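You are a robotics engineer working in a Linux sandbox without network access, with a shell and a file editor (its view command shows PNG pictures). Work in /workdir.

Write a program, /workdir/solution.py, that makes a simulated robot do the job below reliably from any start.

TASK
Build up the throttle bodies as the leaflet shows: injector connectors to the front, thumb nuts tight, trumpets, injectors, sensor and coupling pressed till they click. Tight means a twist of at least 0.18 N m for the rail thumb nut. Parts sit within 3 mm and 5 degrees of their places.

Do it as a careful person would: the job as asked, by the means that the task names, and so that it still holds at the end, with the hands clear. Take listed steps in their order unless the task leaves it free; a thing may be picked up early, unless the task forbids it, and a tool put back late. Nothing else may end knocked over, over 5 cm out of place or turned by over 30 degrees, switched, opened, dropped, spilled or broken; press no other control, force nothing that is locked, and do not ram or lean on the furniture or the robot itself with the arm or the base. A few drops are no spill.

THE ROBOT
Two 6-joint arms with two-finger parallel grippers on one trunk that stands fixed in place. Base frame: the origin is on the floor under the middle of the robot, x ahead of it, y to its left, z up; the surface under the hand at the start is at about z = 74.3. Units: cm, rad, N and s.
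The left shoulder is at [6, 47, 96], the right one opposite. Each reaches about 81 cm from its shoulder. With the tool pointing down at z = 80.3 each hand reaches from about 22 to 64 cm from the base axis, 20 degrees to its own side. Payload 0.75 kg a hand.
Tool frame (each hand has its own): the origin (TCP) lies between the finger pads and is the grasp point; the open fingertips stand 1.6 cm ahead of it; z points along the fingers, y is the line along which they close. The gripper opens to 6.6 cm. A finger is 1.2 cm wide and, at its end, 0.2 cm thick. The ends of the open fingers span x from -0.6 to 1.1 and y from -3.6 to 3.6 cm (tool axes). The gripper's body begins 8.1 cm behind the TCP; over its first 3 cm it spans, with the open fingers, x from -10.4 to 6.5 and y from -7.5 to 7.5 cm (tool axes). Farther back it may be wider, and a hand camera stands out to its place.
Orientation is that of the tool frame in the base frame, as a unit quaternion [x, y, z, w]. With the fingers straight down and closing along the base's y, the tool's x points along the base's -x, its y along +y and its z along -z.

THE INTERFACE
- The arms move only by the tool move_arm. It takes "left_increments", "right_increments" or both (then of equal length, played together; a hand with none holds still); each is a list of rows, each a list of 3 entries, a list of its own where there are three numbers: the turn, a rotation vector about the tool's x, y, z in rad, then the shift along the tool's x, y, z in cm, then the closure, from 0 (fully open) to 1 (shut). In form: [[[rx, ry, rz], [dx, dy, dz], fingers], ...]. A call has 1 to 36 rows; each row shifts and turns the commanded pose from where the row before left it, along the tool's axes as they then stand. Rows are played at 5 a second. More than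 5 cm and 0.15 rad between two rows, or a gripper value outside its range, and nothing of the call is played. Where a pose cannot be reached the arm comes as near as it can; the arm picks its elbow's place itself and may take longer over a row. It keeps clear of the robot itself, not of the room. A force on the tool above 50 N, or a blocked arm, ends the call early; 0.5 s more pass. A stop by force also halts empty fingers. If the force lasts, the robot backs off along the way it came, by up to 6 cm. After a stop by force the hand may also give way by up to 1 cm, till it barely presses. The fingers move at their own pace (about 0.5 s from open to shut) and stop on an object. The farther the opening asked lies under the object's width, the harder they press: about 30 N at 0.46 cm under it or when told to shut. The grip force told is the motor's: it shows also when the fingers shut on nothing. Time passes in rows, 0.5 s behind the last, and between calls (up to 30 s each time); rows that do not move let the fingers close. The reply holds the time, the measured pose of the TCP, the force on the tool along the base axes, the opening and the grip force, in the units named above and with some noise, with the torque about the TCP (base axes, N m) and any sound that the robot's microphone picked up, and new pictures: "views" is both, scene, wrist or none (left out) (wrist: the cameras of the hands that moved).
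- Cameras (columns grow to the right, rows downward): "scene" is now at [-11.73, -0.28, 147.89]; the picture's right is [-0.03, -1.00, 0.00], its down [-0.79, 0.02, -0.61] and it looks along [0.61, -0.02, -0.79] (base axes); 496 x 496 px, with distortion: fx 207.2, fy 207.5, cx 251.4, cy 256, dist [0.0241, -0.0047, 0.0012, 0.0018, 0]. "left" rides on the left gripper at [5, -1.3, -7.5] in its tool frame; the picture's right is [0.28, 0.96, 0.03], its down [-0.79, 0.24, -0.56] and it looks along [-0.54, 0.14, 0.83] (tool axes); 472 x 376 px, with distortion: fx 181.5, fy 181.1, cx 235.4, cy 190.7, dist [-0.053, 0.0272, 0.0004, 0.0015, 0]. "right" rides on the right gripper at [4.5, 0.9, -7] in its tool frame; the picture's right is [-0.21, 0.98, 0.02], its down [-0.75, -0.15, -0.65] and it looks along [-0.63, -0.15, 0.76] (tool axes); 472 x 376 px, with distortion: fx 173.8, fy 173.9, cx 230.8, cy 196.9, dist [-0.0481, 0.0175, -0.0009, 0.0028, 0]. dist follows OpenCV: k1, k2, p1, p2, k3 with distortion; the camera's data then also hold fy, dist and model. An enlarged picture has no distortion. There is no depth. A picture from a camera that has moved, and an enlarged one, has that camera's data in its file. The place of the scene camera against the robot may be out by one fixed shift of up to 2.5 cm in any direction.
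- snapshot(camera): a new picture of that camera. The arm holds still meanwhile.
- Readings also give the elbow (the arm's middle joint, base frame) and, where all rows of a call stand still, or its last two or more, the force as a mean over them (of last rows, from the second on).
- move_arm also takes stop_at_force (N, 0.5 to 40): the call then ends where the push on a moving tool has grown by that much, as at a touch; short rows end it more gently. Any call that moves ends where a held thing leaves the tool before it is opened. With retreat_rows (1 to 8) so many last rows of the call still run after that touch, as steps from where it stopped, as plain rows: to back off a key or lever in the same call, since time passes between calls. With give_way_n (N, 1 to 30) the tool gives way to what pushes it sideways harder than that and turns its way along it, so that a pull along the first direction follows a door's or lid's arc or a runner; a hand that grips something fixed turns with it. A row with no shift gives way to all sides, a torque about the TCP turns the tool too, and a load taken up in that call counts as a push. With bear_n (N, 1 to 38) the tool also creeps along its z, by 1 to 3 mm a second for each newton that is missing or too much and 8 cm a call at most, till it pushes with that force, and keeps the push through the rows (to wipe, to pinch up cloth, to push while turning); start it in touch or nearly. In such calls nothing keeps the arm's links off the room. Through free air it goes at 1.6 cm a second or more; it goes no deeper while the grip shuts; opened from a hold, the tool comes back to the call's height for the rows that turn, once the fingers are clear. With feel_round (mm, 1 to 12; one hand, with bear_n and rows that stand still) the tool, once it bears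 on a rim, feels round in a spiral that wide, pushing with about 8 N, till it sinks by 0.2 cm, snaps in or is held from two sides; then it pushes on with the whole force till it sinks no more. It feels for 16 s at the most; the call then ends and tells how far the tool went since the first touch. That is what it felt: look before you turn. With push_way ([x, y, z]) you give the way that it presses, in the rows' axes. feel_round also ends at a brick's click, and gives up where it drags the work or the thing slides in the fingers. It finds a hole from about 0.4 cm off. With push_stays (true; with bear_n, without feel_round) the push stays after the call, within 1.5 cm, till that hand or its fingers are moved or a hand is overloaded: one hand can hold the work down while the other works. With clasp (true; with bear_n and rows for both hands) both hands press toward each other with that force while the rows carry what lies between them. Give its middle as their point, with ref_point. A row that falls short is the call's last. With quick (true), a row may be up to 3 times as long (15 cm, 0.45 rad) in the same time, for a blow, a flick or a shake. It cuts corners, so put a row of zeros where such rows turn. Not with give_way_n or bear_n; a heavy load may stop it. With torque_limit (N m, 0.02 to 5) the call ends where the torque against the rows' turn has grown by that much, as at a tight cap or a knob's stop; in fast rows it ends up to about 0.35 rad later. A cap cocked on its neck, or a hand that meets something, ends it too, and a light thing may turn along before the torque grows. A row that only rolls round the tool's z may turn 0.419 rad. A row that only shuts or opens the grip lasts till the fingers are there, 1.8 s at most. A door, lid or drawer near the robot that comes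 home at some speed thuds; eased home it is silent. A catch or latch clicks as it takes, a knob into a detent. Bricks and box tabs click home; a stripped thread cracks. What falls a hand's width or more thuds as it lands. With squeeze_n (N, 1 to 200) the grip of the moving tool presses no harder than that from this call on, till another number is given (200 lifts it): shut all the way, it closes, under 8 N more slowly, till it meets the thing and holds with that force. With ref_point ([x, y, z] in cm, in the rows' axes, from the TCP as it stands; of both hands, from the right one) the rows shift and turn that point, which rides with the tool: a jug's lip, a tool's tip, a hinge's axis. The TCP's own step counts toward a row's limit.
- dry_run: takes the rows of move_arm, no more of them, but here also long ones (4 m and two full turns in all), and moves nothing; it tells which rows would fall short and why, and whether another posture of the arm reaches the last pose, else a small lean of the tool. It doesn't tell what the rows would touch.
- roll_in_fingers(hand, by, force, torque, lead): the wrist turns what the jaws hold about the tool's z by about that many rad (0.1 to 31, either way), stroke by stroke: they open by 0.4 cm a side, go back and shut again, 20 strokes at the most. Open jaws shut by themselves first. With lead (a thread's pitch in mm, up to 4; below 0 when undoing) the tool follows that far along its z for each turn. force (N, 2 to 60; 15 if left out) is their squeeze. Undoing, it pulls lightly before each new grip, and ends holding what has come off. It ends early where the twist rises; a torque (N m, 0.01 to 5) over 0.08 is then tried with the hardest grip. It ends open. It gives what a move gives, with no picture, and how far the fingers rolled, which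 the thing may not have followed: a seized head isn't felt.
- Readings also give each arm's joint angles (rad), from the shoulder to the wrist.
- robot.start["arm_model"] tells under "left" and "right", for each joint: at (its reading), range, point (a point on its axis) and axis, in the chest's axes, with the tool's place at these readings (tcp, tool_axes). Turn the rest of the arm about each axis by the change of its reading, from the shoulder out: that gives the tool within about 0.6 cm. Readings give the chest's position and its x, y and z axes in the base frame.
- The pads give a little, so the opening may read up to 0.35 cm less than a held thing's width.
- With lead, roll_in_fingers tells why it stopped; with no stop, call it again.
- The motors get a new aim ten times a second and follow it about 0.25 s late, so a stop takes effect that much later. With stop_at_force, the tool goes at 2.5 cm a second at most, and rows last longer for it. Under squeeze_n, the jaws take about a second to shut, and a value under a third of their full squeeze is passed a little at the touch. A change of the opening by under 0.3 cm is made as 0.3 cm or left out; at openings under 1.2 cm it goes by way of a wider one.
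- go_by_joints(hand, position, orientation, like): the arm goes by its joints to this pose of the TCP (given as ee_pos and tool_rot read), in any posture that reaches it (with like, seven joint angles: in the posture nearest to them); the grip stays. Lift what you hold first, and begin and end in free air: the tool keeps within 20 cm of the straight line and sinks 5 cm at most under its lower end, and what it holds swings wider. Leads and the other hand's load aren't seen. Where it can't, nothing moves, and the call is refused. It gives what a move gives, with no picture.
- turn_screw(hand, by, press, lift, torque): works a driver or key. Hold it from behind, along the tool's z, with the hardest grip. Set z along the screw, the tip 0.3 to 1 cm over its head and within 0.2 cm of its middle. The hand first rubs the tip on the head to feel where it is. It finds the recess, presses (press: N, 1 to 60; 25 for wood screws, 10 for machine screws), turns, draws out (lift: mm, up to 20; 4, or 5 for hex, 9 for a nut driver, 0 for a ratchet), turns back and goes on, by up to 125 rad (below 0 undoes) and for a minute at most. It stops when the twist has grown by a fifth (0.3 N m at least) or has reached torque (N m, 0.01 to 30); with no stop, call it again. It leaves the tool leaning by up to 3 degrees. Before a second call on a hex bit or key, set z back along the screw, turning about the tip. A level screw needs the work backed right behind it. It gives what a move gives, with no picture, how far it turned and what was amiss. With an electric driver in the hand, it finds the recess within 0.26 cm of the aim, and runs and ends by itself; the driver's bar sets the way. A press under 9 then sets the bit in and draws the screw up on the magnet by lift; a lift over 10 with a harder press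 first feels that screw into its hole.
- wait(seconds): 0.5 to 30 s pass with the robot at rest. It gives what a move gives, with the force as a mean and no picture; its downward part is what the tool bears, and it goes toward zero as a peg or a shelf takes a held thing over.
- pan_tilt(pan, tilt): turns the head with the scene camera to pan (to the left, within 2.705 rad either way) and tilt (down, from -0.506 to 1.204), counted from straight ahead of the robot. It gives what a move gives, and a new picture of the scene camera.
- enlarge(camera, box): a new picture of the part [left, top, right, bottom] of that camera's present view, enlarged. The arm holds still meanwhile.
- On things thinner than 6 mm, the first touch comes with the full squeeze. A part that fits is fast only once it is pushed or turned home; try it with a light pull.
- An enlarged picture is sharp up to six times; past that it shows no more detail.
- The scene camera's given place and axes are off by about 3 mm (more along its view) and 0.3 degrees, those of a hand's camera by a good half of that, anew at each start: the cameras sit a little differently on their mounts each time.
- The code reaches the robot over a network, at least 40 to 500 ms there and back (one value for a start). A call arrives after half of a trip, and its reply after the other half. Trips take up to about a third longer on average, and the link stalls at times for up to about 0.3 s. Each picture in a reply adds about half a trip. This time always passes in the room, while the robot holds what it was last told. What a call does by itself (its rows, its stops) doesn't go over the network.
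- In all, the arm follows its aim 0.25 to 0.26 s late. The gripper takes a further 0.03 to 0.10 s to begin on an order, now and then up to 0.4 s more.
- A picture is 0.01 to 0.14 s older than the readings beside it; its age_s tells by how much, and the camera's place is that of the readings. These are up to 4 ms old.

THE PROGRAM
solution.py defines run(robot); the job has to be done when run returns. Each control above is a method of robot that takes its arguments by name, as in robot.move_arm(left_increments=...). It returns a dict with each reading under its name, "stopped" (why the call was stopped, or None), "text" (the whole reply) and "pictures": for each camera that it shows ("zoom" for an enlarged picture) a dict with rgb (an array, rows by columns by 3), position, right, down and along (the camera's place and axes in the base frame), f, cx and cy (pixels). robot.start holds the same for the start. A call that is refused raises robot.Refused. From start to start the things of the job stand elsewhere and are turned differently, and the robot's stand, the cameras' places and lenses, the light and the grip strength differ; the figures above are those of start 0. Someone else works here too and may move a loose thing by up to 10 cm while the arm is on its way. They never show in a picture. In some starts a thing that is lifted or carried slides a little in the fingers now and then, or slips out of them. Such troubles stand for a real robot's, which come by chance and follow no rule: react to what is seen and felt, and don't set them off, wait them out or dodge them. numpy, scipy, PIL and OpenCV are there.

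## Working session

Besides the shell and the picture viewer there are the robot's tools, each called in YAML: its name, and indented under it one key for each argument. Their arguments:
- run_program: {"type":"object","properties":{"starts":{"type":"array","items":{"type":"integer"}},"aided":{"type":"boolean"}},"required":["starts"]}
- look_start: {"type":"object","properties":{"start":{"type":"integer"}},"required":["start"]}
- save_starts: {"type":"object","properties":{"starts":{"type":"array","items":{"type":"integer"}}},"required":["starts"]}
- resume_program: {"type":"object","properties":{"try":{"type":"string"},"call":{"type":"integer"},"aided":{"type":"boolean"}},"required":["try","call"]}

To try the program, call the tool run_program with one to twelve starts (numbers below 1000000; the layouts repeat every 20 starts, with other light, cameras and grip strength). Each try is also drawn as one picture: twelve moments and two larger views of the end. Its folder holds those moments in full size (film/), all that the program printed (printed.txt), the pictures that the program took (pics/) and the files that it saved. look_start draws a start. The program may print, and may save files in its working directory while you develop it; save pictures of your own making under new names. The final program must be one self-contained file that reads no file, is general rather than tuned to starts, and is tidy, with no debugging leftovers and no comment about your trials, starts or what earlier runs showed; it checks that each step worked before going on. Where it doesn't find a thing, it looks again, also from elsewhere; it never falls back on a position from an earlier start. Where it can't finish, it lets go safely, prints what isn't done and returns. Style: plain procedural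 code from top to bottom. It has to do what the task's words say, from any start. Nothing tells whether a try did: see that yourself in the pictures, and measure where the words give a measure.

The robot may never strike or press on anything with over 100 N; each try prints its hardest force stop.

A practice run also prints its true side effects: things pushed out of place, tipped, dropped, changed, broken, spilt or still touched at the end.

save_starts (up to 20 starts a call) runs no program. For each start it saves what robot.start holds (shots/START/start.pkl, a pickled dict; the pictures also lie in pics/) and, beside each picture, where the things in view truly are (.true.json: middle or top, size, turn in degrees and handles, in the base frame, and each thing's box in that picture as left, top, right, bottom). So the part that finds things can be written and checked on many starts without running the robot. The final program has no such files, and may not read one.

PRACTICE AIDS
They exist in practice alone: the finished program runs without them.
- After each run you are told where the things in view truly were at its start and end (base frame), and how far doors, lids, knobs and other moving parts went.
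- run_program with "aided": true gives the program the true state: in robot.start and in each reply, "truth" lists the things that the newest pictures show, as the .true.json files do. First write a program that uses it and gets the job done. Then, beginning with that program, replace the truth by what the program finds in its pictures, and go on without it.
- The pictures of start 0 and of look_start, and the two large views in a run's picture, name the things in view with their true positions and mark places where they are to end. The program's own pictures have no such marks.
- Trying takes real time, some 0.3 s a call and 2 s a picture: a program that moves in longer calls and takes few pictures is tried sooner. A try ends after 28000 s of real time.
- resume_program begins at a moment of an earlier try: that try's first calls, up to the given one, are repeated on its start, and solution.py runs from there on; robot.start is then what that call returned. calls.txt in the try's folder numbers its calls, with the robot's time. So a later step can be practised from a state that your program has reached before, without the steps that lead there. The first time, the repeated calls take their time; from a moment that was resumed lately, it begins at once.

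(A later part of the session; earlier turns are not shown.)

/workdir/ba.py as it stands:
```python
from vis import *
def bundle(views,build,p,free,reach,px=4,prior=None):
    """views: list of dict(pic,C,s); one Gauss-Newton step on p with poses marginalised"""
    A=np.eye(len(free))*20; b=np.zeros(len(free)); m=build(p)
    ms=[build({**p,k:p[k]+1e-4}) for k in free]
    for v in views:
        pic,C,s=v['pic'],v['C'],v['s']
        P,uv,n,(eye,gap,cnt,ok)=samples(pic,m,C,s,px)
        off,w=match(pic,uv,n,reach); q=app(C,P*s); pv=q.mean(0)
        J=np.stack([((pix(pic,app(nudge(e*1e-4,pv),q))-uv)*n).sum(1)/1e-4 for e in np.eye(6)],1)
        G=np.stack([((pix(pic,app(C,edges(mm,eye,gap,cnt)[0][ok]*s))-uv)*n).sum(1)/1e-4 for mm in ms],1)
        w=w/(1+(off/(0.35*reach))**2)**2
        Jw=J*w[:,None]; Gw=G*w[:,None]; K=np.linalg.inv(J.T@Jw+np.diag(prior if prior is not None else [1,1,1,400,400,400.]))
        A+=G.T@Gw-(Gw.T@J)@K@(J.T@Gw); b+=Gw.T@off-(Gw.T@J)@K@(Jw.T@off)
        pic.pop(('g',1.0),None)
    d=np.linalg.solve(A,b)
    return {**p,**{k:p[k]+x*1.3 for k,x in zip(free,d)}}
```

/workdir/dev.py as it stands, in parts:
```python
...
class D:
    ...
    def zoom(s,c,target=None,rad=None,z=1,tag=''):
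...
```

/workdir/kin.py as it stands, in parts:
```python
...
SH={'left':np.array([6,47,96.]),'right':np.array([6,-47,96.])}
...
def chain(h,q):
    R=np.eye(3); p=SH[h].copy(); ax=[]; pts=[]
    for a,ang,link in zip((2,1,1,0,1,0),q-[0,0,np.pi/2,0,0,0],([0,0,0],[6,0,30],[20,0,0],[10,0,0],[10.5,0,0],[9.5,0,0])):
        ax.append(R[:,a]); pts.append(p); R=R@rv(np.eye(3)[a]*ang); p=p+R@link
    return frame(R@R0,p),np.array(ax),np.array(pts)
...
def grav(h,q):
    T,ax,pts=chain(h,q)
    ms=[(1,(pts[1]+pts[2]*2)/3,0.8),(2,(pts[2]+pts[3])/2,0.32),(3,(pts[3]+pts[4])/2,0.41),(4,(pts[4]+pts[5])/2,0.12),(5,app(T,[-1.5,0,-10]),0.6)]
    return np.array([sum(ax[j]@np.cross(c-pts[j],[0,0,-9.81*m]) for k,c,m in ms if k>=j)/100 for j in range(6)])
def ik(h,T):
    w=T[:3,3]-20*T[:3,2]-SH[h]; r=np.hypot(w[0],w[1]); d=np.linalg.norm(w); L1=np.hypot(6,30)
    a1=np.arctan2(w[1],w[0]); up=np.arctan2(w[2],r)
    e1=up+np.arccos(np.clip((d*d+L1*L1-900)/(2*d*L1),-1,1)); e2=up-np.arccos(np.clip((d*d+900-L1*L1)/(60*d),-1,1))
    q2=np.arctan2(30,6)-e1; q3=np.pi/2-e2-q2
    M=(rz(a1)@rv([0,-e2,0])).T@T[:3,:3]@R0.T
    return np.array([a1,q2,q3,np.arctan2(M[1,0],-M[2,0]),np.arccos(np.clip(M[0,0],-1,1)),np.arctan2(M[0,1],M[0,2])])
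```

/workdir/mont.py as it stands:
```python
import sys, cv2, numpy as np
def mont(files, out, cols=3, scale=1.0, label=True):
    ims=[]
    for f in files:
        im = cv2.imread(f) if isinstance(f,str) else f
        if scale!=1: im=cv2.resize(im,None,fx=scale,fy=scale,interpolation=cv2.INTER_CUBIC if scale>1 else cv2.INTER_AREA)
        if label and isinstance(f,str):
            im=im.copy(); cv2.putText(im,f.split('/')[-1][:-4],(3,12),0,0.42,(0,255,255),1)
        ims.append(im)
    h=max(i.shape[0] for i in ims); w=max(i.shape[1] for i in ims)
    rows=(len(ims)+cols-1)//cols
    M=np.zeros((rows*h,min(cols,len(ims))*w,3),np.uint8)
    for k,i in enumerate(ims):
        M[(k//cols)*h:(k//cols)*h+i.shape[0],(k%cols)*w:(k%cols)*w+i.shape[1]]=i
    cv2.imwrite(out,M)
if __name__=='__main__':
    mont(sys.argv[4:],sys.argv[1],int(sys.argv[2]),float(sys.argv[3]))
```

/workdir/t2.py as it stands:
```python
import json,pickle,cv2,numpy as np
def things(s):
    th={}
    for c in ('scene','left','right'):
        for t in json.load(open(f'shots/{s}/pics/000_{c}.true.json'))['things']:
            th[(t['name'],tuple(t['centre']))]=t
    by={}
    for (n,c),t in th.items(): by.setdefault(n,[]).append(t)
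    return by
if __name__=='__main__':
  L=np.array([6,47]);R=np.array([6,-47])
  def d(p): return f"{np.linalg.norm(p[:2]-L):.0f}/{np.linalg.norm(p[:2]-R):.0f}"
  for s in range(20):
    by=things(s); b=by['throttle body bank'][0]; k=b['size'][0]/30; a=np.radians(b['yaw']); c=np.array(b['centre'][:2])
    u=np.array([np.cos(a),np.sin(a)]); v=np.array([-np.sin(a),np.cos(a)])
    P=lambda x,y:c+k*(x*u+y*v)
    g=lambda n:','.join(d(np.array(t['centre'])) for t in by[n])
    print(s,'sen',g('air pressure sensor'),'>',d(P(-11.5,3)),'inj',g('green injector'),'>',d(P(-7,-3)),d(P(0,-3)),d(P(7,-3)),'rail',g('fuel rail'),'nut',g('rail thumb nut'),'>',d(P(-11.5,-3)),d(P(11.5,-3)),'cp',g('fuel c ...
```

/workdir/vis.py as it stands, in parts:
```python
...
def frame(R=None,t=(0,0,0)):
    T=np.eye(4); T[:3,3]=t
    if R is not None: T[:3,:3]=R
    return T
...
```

View /workdir/tmp/a.png

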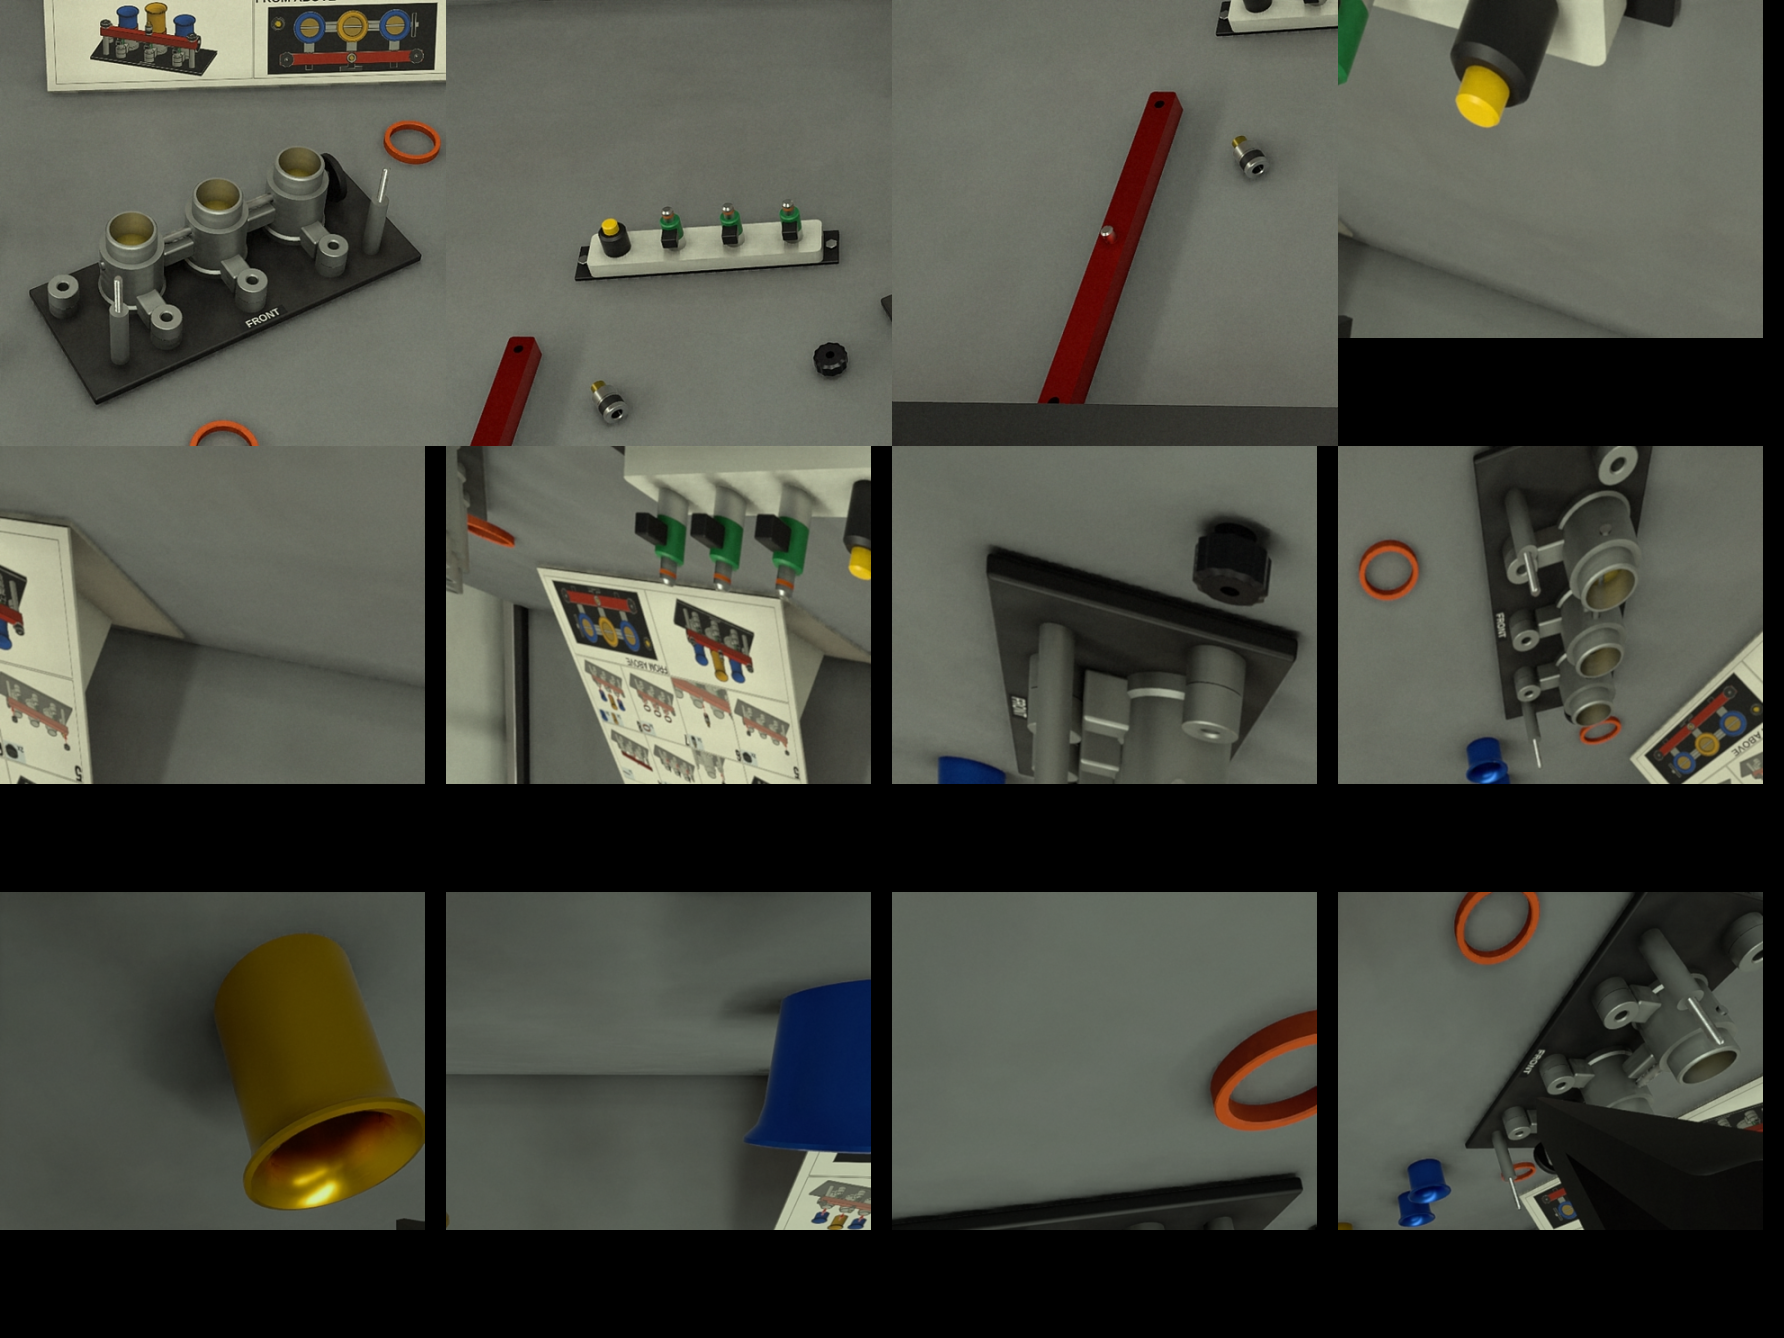

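```bash
cd /workdir && cat > t20.py <<'E'
from t2 import *; from mont import mont
ims=[]
for s in range(20):
    im=np.full((230,380,3),235,np.uint8); k=3
    P=lambda p:(int(190-k*p[1]),int(230-k*(p[0]-12)))
    for sh in ((6,47),(6,-47)):
        for r,c in ((58,(150,200,150)),(68,(170,170,220))): cv2.circle(im,P(sh),r*k,c,1)
    for n,L in things(s).items():
        for t in L:
            c=np.array(t['centre'][:2]); a=np.radians(t.get('yaw',0)); u=np.array([np.cos(a),np.sin(a)]); v=np.array([-u[1],u[0]]); sx,sy=t['size'][:2]
            col={'fuel rail':(0,0,200),'trumpet seal ring':(0,120,255),'green injector':(0,160,0),'air pressure sensor':(0,200,200),'short intake trumpet':(220,0,0),'long intake trumpet':(0,170,200),'fuel coupling':(200,0,200),'rail thumb nut':(0,0,0)}.get(n,(90,90,90))
            if 'trump' in n or 'nut' in n: cv2.circle(im,P(c),int(sx/2*k),col,2)
            else: cv2.polylines(im,[np.array([P(c+i*sx/2*u+j*sy/2*v) for i,j in ((1,1),(1,-1),(-1,-1),(-1,1))])],True,col,2)
    cv2.putText(im,str(s),(3,15),0,.5,(0,0,0)); cv2.rectangle(im,(0,0),(379,229),(0,0,0)); ims.append(im)
mont(ims,'tmp/a.png',4)
E
python3 t20.py; cat runs/008_start0/printed.txt | tail -5; python3 -c "
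from t2 import *
for n,L in things(18).items(): print(n,L[0])"
```

```text
0.7999999999999998 {}
0.8000000000000043 {}
trumpet seal ring {'name': 'trumpet seal ring', 'centre': [36.2, -4.8, 73.6], 'corners': [[34.3, -6.2, 73.2], [37.5, -6.8, 73.2], [37.9, -3.2, 73.2], [34.7, -3.0, 73.9]], 'top_z': 73.9, 'box': [234, 141, 256, 162]}
fuel rail {'name': 'fuel rail', 'centre': [32.9, 37.2, 74.8], 'size': [25.6, 2.0, 3.2], 'yaw': -180.0, 'tilt': 0, 'foot_top_z': [73.2, 76.4], 'box': [413, 9, 484, 156]}
short intake trumpet {'name': 'short intake trumpet', 'centre': [59.7, -36.3, 75.2], 'size': [5.6, 5.6, 4.0], 'yaw': 104.0, 'tilt': 0, 'foot_top_z': [73.2, 77.2], 'box': [153, 242, 162, 265]}
green injector {'name': 'green injector', 'centre': [54.9, 27.4, 76.5], 'size': [1.6, 2.7, 5.4], 'yaw': -84.0, 'tilt': 0, 'foot_top_z': [73.8, 79.2]}
long intake trumpet {'name': 'long intake trumpet', 'centre': [56.3, -51.1, 76.3], 'size': [5.6, 5.6, 6.2], 'yaw': 95.0, 'tilt': 0, 'foot_top_z': [73.2, 79.4], 'box': [77, 244, 110, 272]}
air pressure sensor {'name': 'air pressure sensor', 'centre': [55.0, 32.2, 75.9], 'size': [2.2, 2.2, 4.2], 'yaw': -84.0, 'tilt': 0, 'foot_top_z': [73.8, 78.0]}
fuel coupling {'name': 'fuel coupling', 'centre': [40.7, 29.9, 74.1], 'size': [1.8, 1.8, 3.4], 'yaw': 44.0, 'tilt': 90, 'foot_top_z': [73.2, 75.0], 'box': [385, 132, 399, 146]}
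rail thumb nut {'name': 'rail thumb nut', 'centre': [34.6, 15.2, 74.0], 'size': [2.6, 2.6, 1.5], 'yaw': 48.0, 'tilt': 0, 'foot_top_z': [73.2, 74.7], 'box': [325, 121, 339, 133]}
throttle body bank {'name': 'throttle body bank', 'centre': [52.6, -5.7, 78.4], 'size': [30.0, 12.0, 10.4], 'yaw': -61.0, 'tilt': 0, 'foot_top_z': [73.2, 83.6], 'box': [196, 160, 302, 254]}Traceback (most recent call last):
  File "/workdir/t20.py", line 10, in <module>
    c=np.array(t['centre'][:2]); a=np.radians(t.get('yaw',0)); u=np.array([np.cos(a),np.sin(a)]); v=np.array([-u[1],u[0]]); sx,sy=t['size'][:2]
                                                                                                                                  ~^^^^^^^^
KeyError: 'size'
```

View /workdir/tmp/a.png

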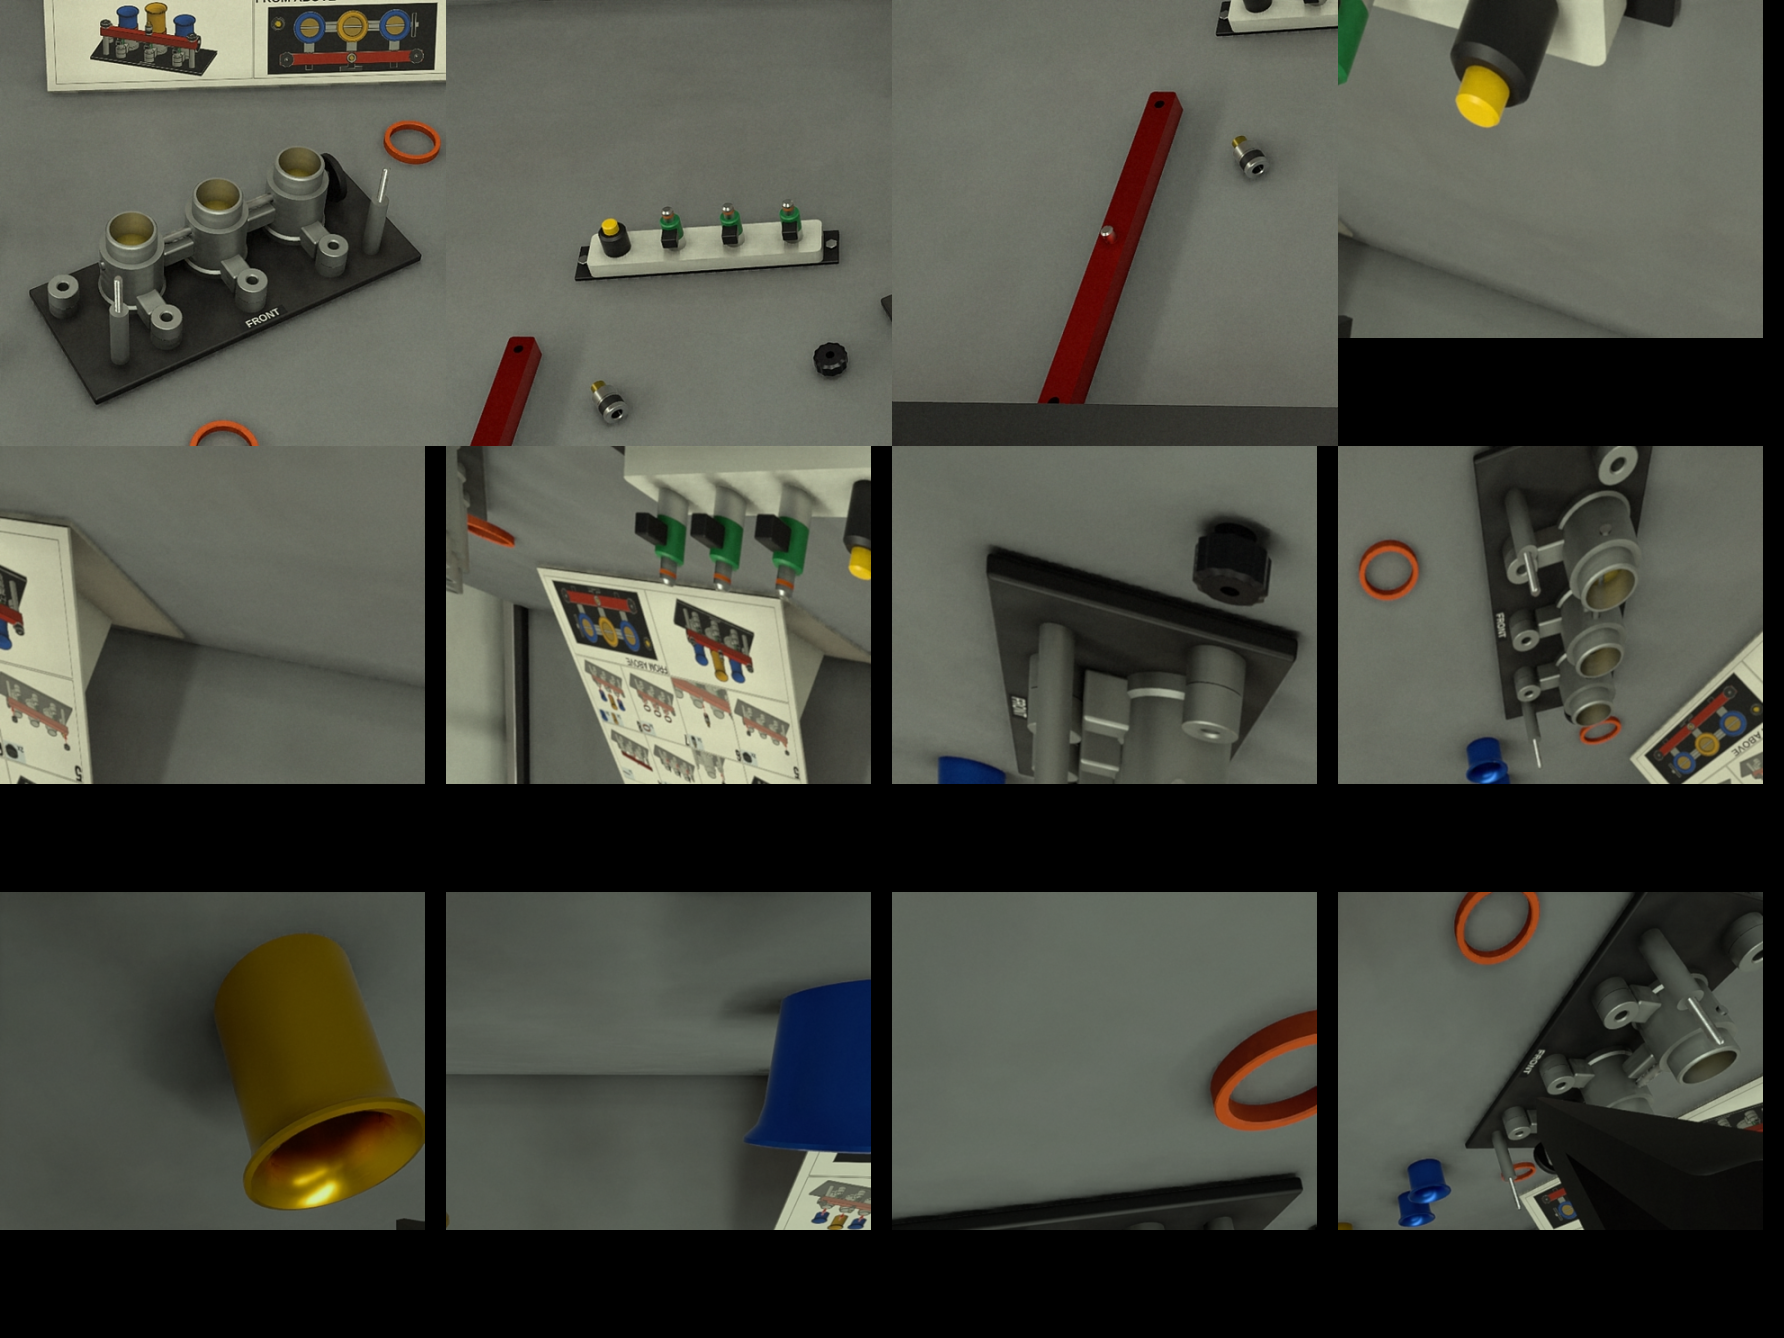

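```bash
cd /workdir && rm tmp/a.png; sed -i "s/t\['size'\]\[:2\]/t.get('size',[5,5])[:2]/" t20.py && python3 t20.py
```

```text
(no output)
```

View /workdir/tmp/a.png

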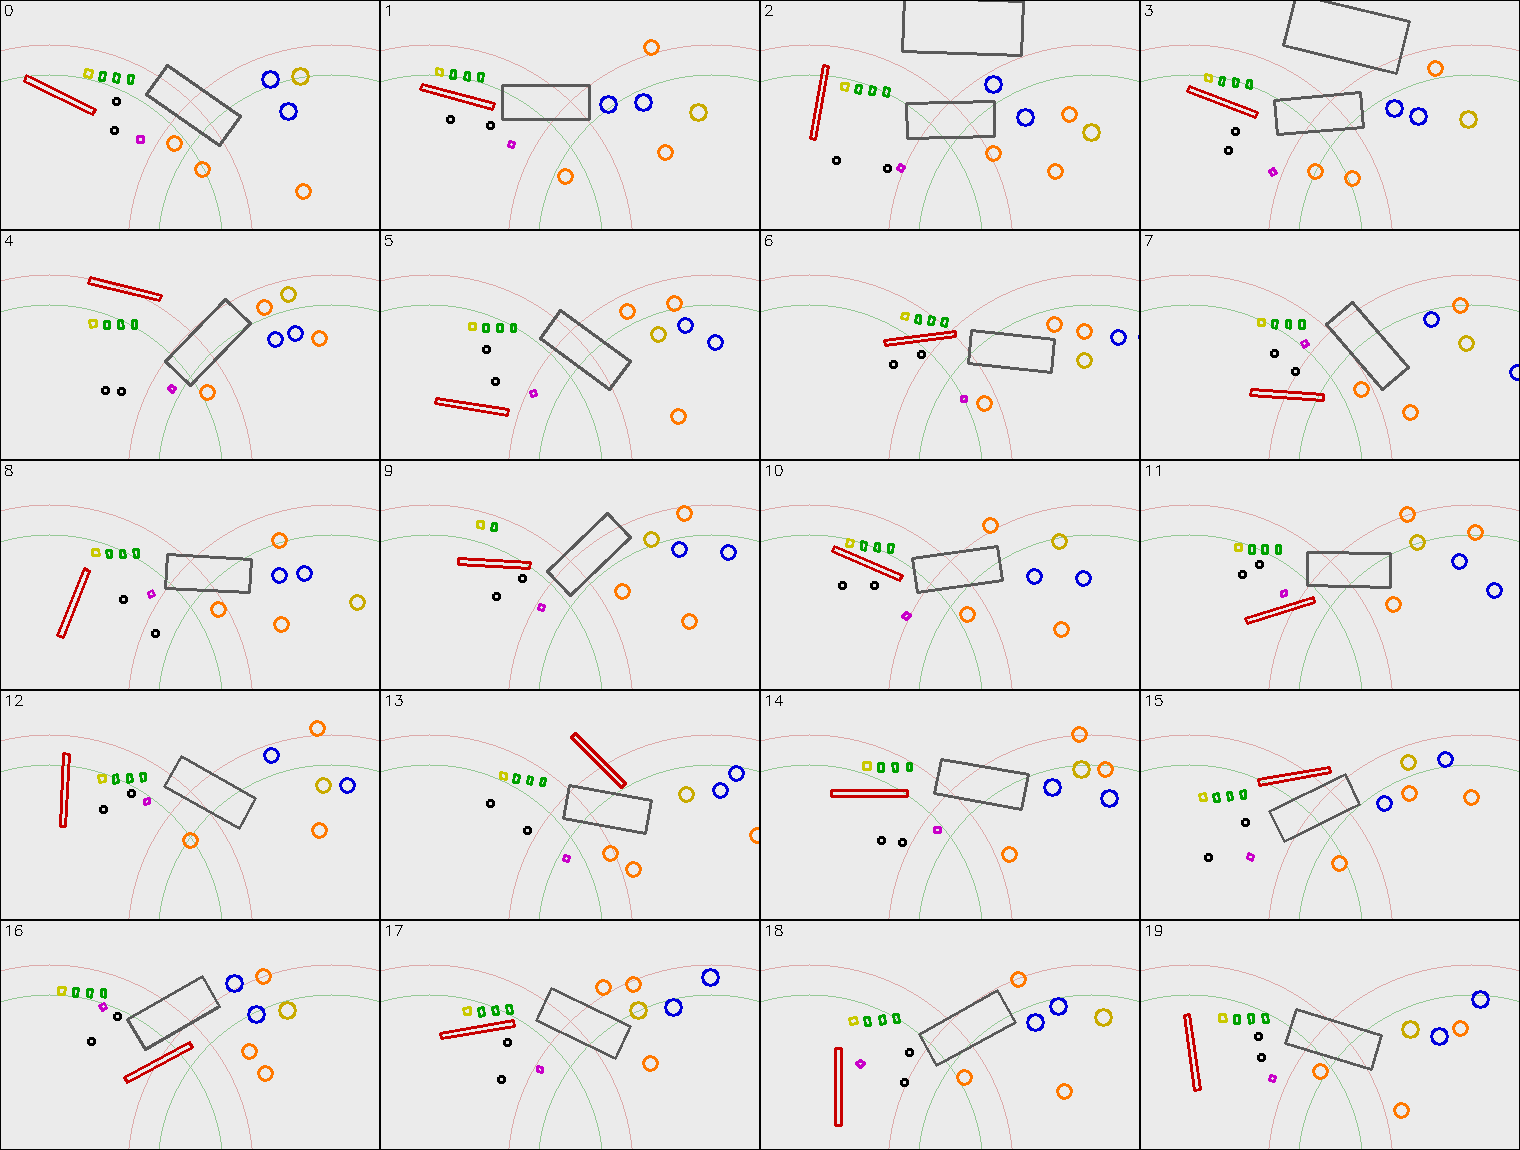

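```bash
cd /workdir && export OMP_NUM_THREADS=1 && cat > t21.py <<'E'
from kin import *; import pickle
np.set_printoptions(suppress=True,precision=2,linewidth=200)
for run in ('008_start0','008_start18'):
    L=pickle.load(open(f'runs/{run}/log.pkl','rb'))
    for h in SH:
        D=[]
        for l in L:
            if l['kind']=='move' and l['h']==h and 'qc' in l:
                r=l['r']; T=frame(Rot.from_quat(r[h+'_tool_rot']).as_matrix(),r[h+'_ee_pos']); q=ik(h,T); T,ax,pts=chain(h,q)
                J=np.r_[np.cross(ax,T[:3,3]-pts).T/100,ax.T]
                D.append((J.T@np.r_[r[h+'_contact_force'],r[h+'_torque']],q-l['qc'],grav(h,q)))
        D=np.array(D)[1:]
        out=[]
        for j in range(6):
            A=np.c_[D[:,1,j],np.ones(len(D))]; c=np.linalg.lstsq(A,D[:,0,j],rcond=None)[0]; out.append(np.r_[c,np.std(A@c-D[:,0,j]),np.std(D[:,0,j]),D[:,2,j].mean(),D[:,0,j].min(),D[:,0,j].max()])
        print(run,h); print(np.array(out).T)
print(l['r']['text'])
E
python3 t21.py; cat t7.py | head -60
```

```text
008_start0 left
[[24.51 33.58 75.2   4.76 87.72  4.29]
 [-0.07 -0.64 -0.6  -0.03 -0.02 -0.01]
 [ 0.38  1.45  2.    0.09  1.53  0.03]
 [ 0.38  1.57  2.07  0.09  1.57  0.03]
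 [ 0.    9.27  3.73 -0.03  0.32  0.01]
 [-0.99 -2.35 -3.5  -0.23 -2.94 -0.07]
 [ 0.66  3.04  3.72  0.15  2.96  0.05]]
008_start0 right
[[ 32.11  86.23 195.44   8.21 164.18   4.39]
 [  0.04  -1.76  -1.48   0.02  -0.22  -0.01]
 [  0.32   0.73   0.96   0.07   0.6    0.04]
 [  0.33   1.61   1.67   0.08   0.8    0.05]
 [  0.     7.9    3.43  -0.03   0.32   0.01]
 [ -0.74  -2.17  -2.15  -0.17  -1.38  -0.09]
 [  0.61   3.04   2.53   0.17   1.47   0.08]]
008_start18 left
[[56.71 45.75 -5.24  9.41 63.75  3.76]
 [-0.04 -1.18 -0.08 -0.01 -0.06 -0.01]
 [ 0.39  1.6   2.37  0.12  1.71  0.03]
 [ 0.43  1.79  2.37  0.12  1.78  0.04]
 [ 0.    9.27  3.73 -0.03  0.32  0.01]
 [-1.01 -2.65 -3.69 -0.25 -3.38 -0.07]
 [ 0.85  3.26  3.72  0.26  2.93  0.08]]
008_start18 right
[[ 52.17  89.22 110.19  -0.26 125.03   0.04]
 [ -0.    -2.12  -0.89  -0.01  -0.18  -0.  ]
 [  0.29   0.75   1.22   0.07   0.5    0.04]
 [  0.32   1.63   1.51   0.07   0.69   0.04]
 [  0.     7.91   3.44  -0.03   0.32   0.01]
 [ -0.7   -2.51  -2.92  -0.16  -1.71  -0.07]
 [  0.54   2.78   3.01   0.12   1.52   0.08]]
t: 101.4
left_ee_pos: [65.6, 21.82, 82.9]
left_tool_rot: [0.301, 0.937, 0.024, 0.176]
left_contact_force: [3.4, -1.5, 2.2]
left_mean force: [3.54, -2.11, 2.93]
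left_torque: [0.06, 0.19, 0.05]
left_finger_gap: 6.59
left_gripper_force: 0.0
left_joint angles: [0.426, 0.998, 0.0, 0.763, -0.101, 1.037, -0.161]
left_elbow: [31.89, 35.2, 107.3]
right_ee_pos: [56.63, -20.92, 83.56]
right_tool_rot: [-0.121, 0.976, 0.095, 0.152]
right_contact_force: [1.0, 0.5, 2.6]
right_mean force: [0.86, 0.34, 1.8]
right_torque: [0.06, -0.2, -0.02]
right_finger_gap: 6.59
right_gripper_force: 0.0
right_joint angles: [0.447, 0.672, 0.0, 1.367, 0.119, 0.756, 0.127]
right_elbow: [27.0, -36.89, 115.8]
right joints allow a turn about the tool's z of: [2.793, -3.142]
chest position: [0.02, -0.0, 95.98]
chest axes: [[1.0, 0.0, 0.0], [0.0, 1.0, 0.0], [0.0, 0.0, 1.0]]
head pan, tilt: [0.012, 0.813]
from ba import *; from models import *; import pickle
V,p=pickle.load(open('tmp/V.pkl','rb'))
np.set_printoptions(suppress=True,precision=2,linewidth=200)
out=[]
for v in V:
    if v['c']=='scene':
        continue
    h=v['c']; r=v['r']
    if v['q']<0.6: continue
    T=frame(Rot.from_quat(r[h+'_tool_rot']).as_matrix(),r[h+'_ee_pos'])
    M=inv(T)@camT(v['pic'])
    Tt=v['B']@frame(None,[0,0,-.3*v['s']])@inv(v['C'])@inv(M)
    E=inv(T)@Tt
    out.append(dict(st=v['st'],h=h,q=np.array(r[h+'_joint angles']),T=T,Tt=Tt,F=r[h+'_contact_force']))
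    if v['st']!=6: print(v['st'],h[0],np.array(r[h+'_joint angles'])[[0,1,3,4,5,6]],'w',Tt[:3,3]-T[:3,3],'tool',E[:3,3],np.degrees(vr(E[:3,:3])))
pickle.dump(out,open('tmp/E.pkl','wb'))
```

```bash
cd /workdir && export OMP_NUM_THREADS=1 && python3 -c "
import pickle,numpy as np
V,p=pickle.load(open('tmp/V.pkl','rb'))
print({k:round(v,2) for k,v in p.items()}, V[0].keys())
from mont import mont
import glob
F=sorted(glob.glob('runs/007_start18/pics/*zoom.png')); print(len(F))
mont(F[-12:],'tmp/a.png',6,0.55)
"
```

```text
{'L': np.float64(15.0), 'W': np.float64(5.91), 'ph': np.float64(1.36), 'pz': np.float64(0.3), 'pitch': np.float64(7.52), 'by': np.float64(2.17), 'br': np.float64(2.5), 'bz': np.float64(6.73), 'nr': np.float64(1.98), 'nz': np.float64(8.36), 'nz2': np.float64(8.5), 'ir': np.float64(1.62), 'fr': np.float64(2.69), 'fz': np.float64(1.66), 'sy': np.float64(-3.37), 'sr': np.float64(1.22), 'sz': np.float64(4.09), 'hr': np.float64(0.36), 'px': np.float64(11.47), 'pr': np.float64(0.7), 'ptz': np.float64(7.31), 'tr': 0.25, 'tz': np.float64(10.69), 'ex': np.float64(-13.04), 'ey': np.float64(2.95), 'ez': np.float64(4.11), 'er': np.float64(1.21), 'gw': np.float64(0.94), 'gy': np.float64(-2.48), 'gz': np.float64(3.48), 'ww': np.float64(0.86), 'wz0': np.float64(2.79), 'wz1': np.float64(3.62), 'az': 5.0} dict_keys(['pic', 'C0', 's', 'st', 'c', 'r', 'B', 'cmd', 'C', 'q'])
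14
```

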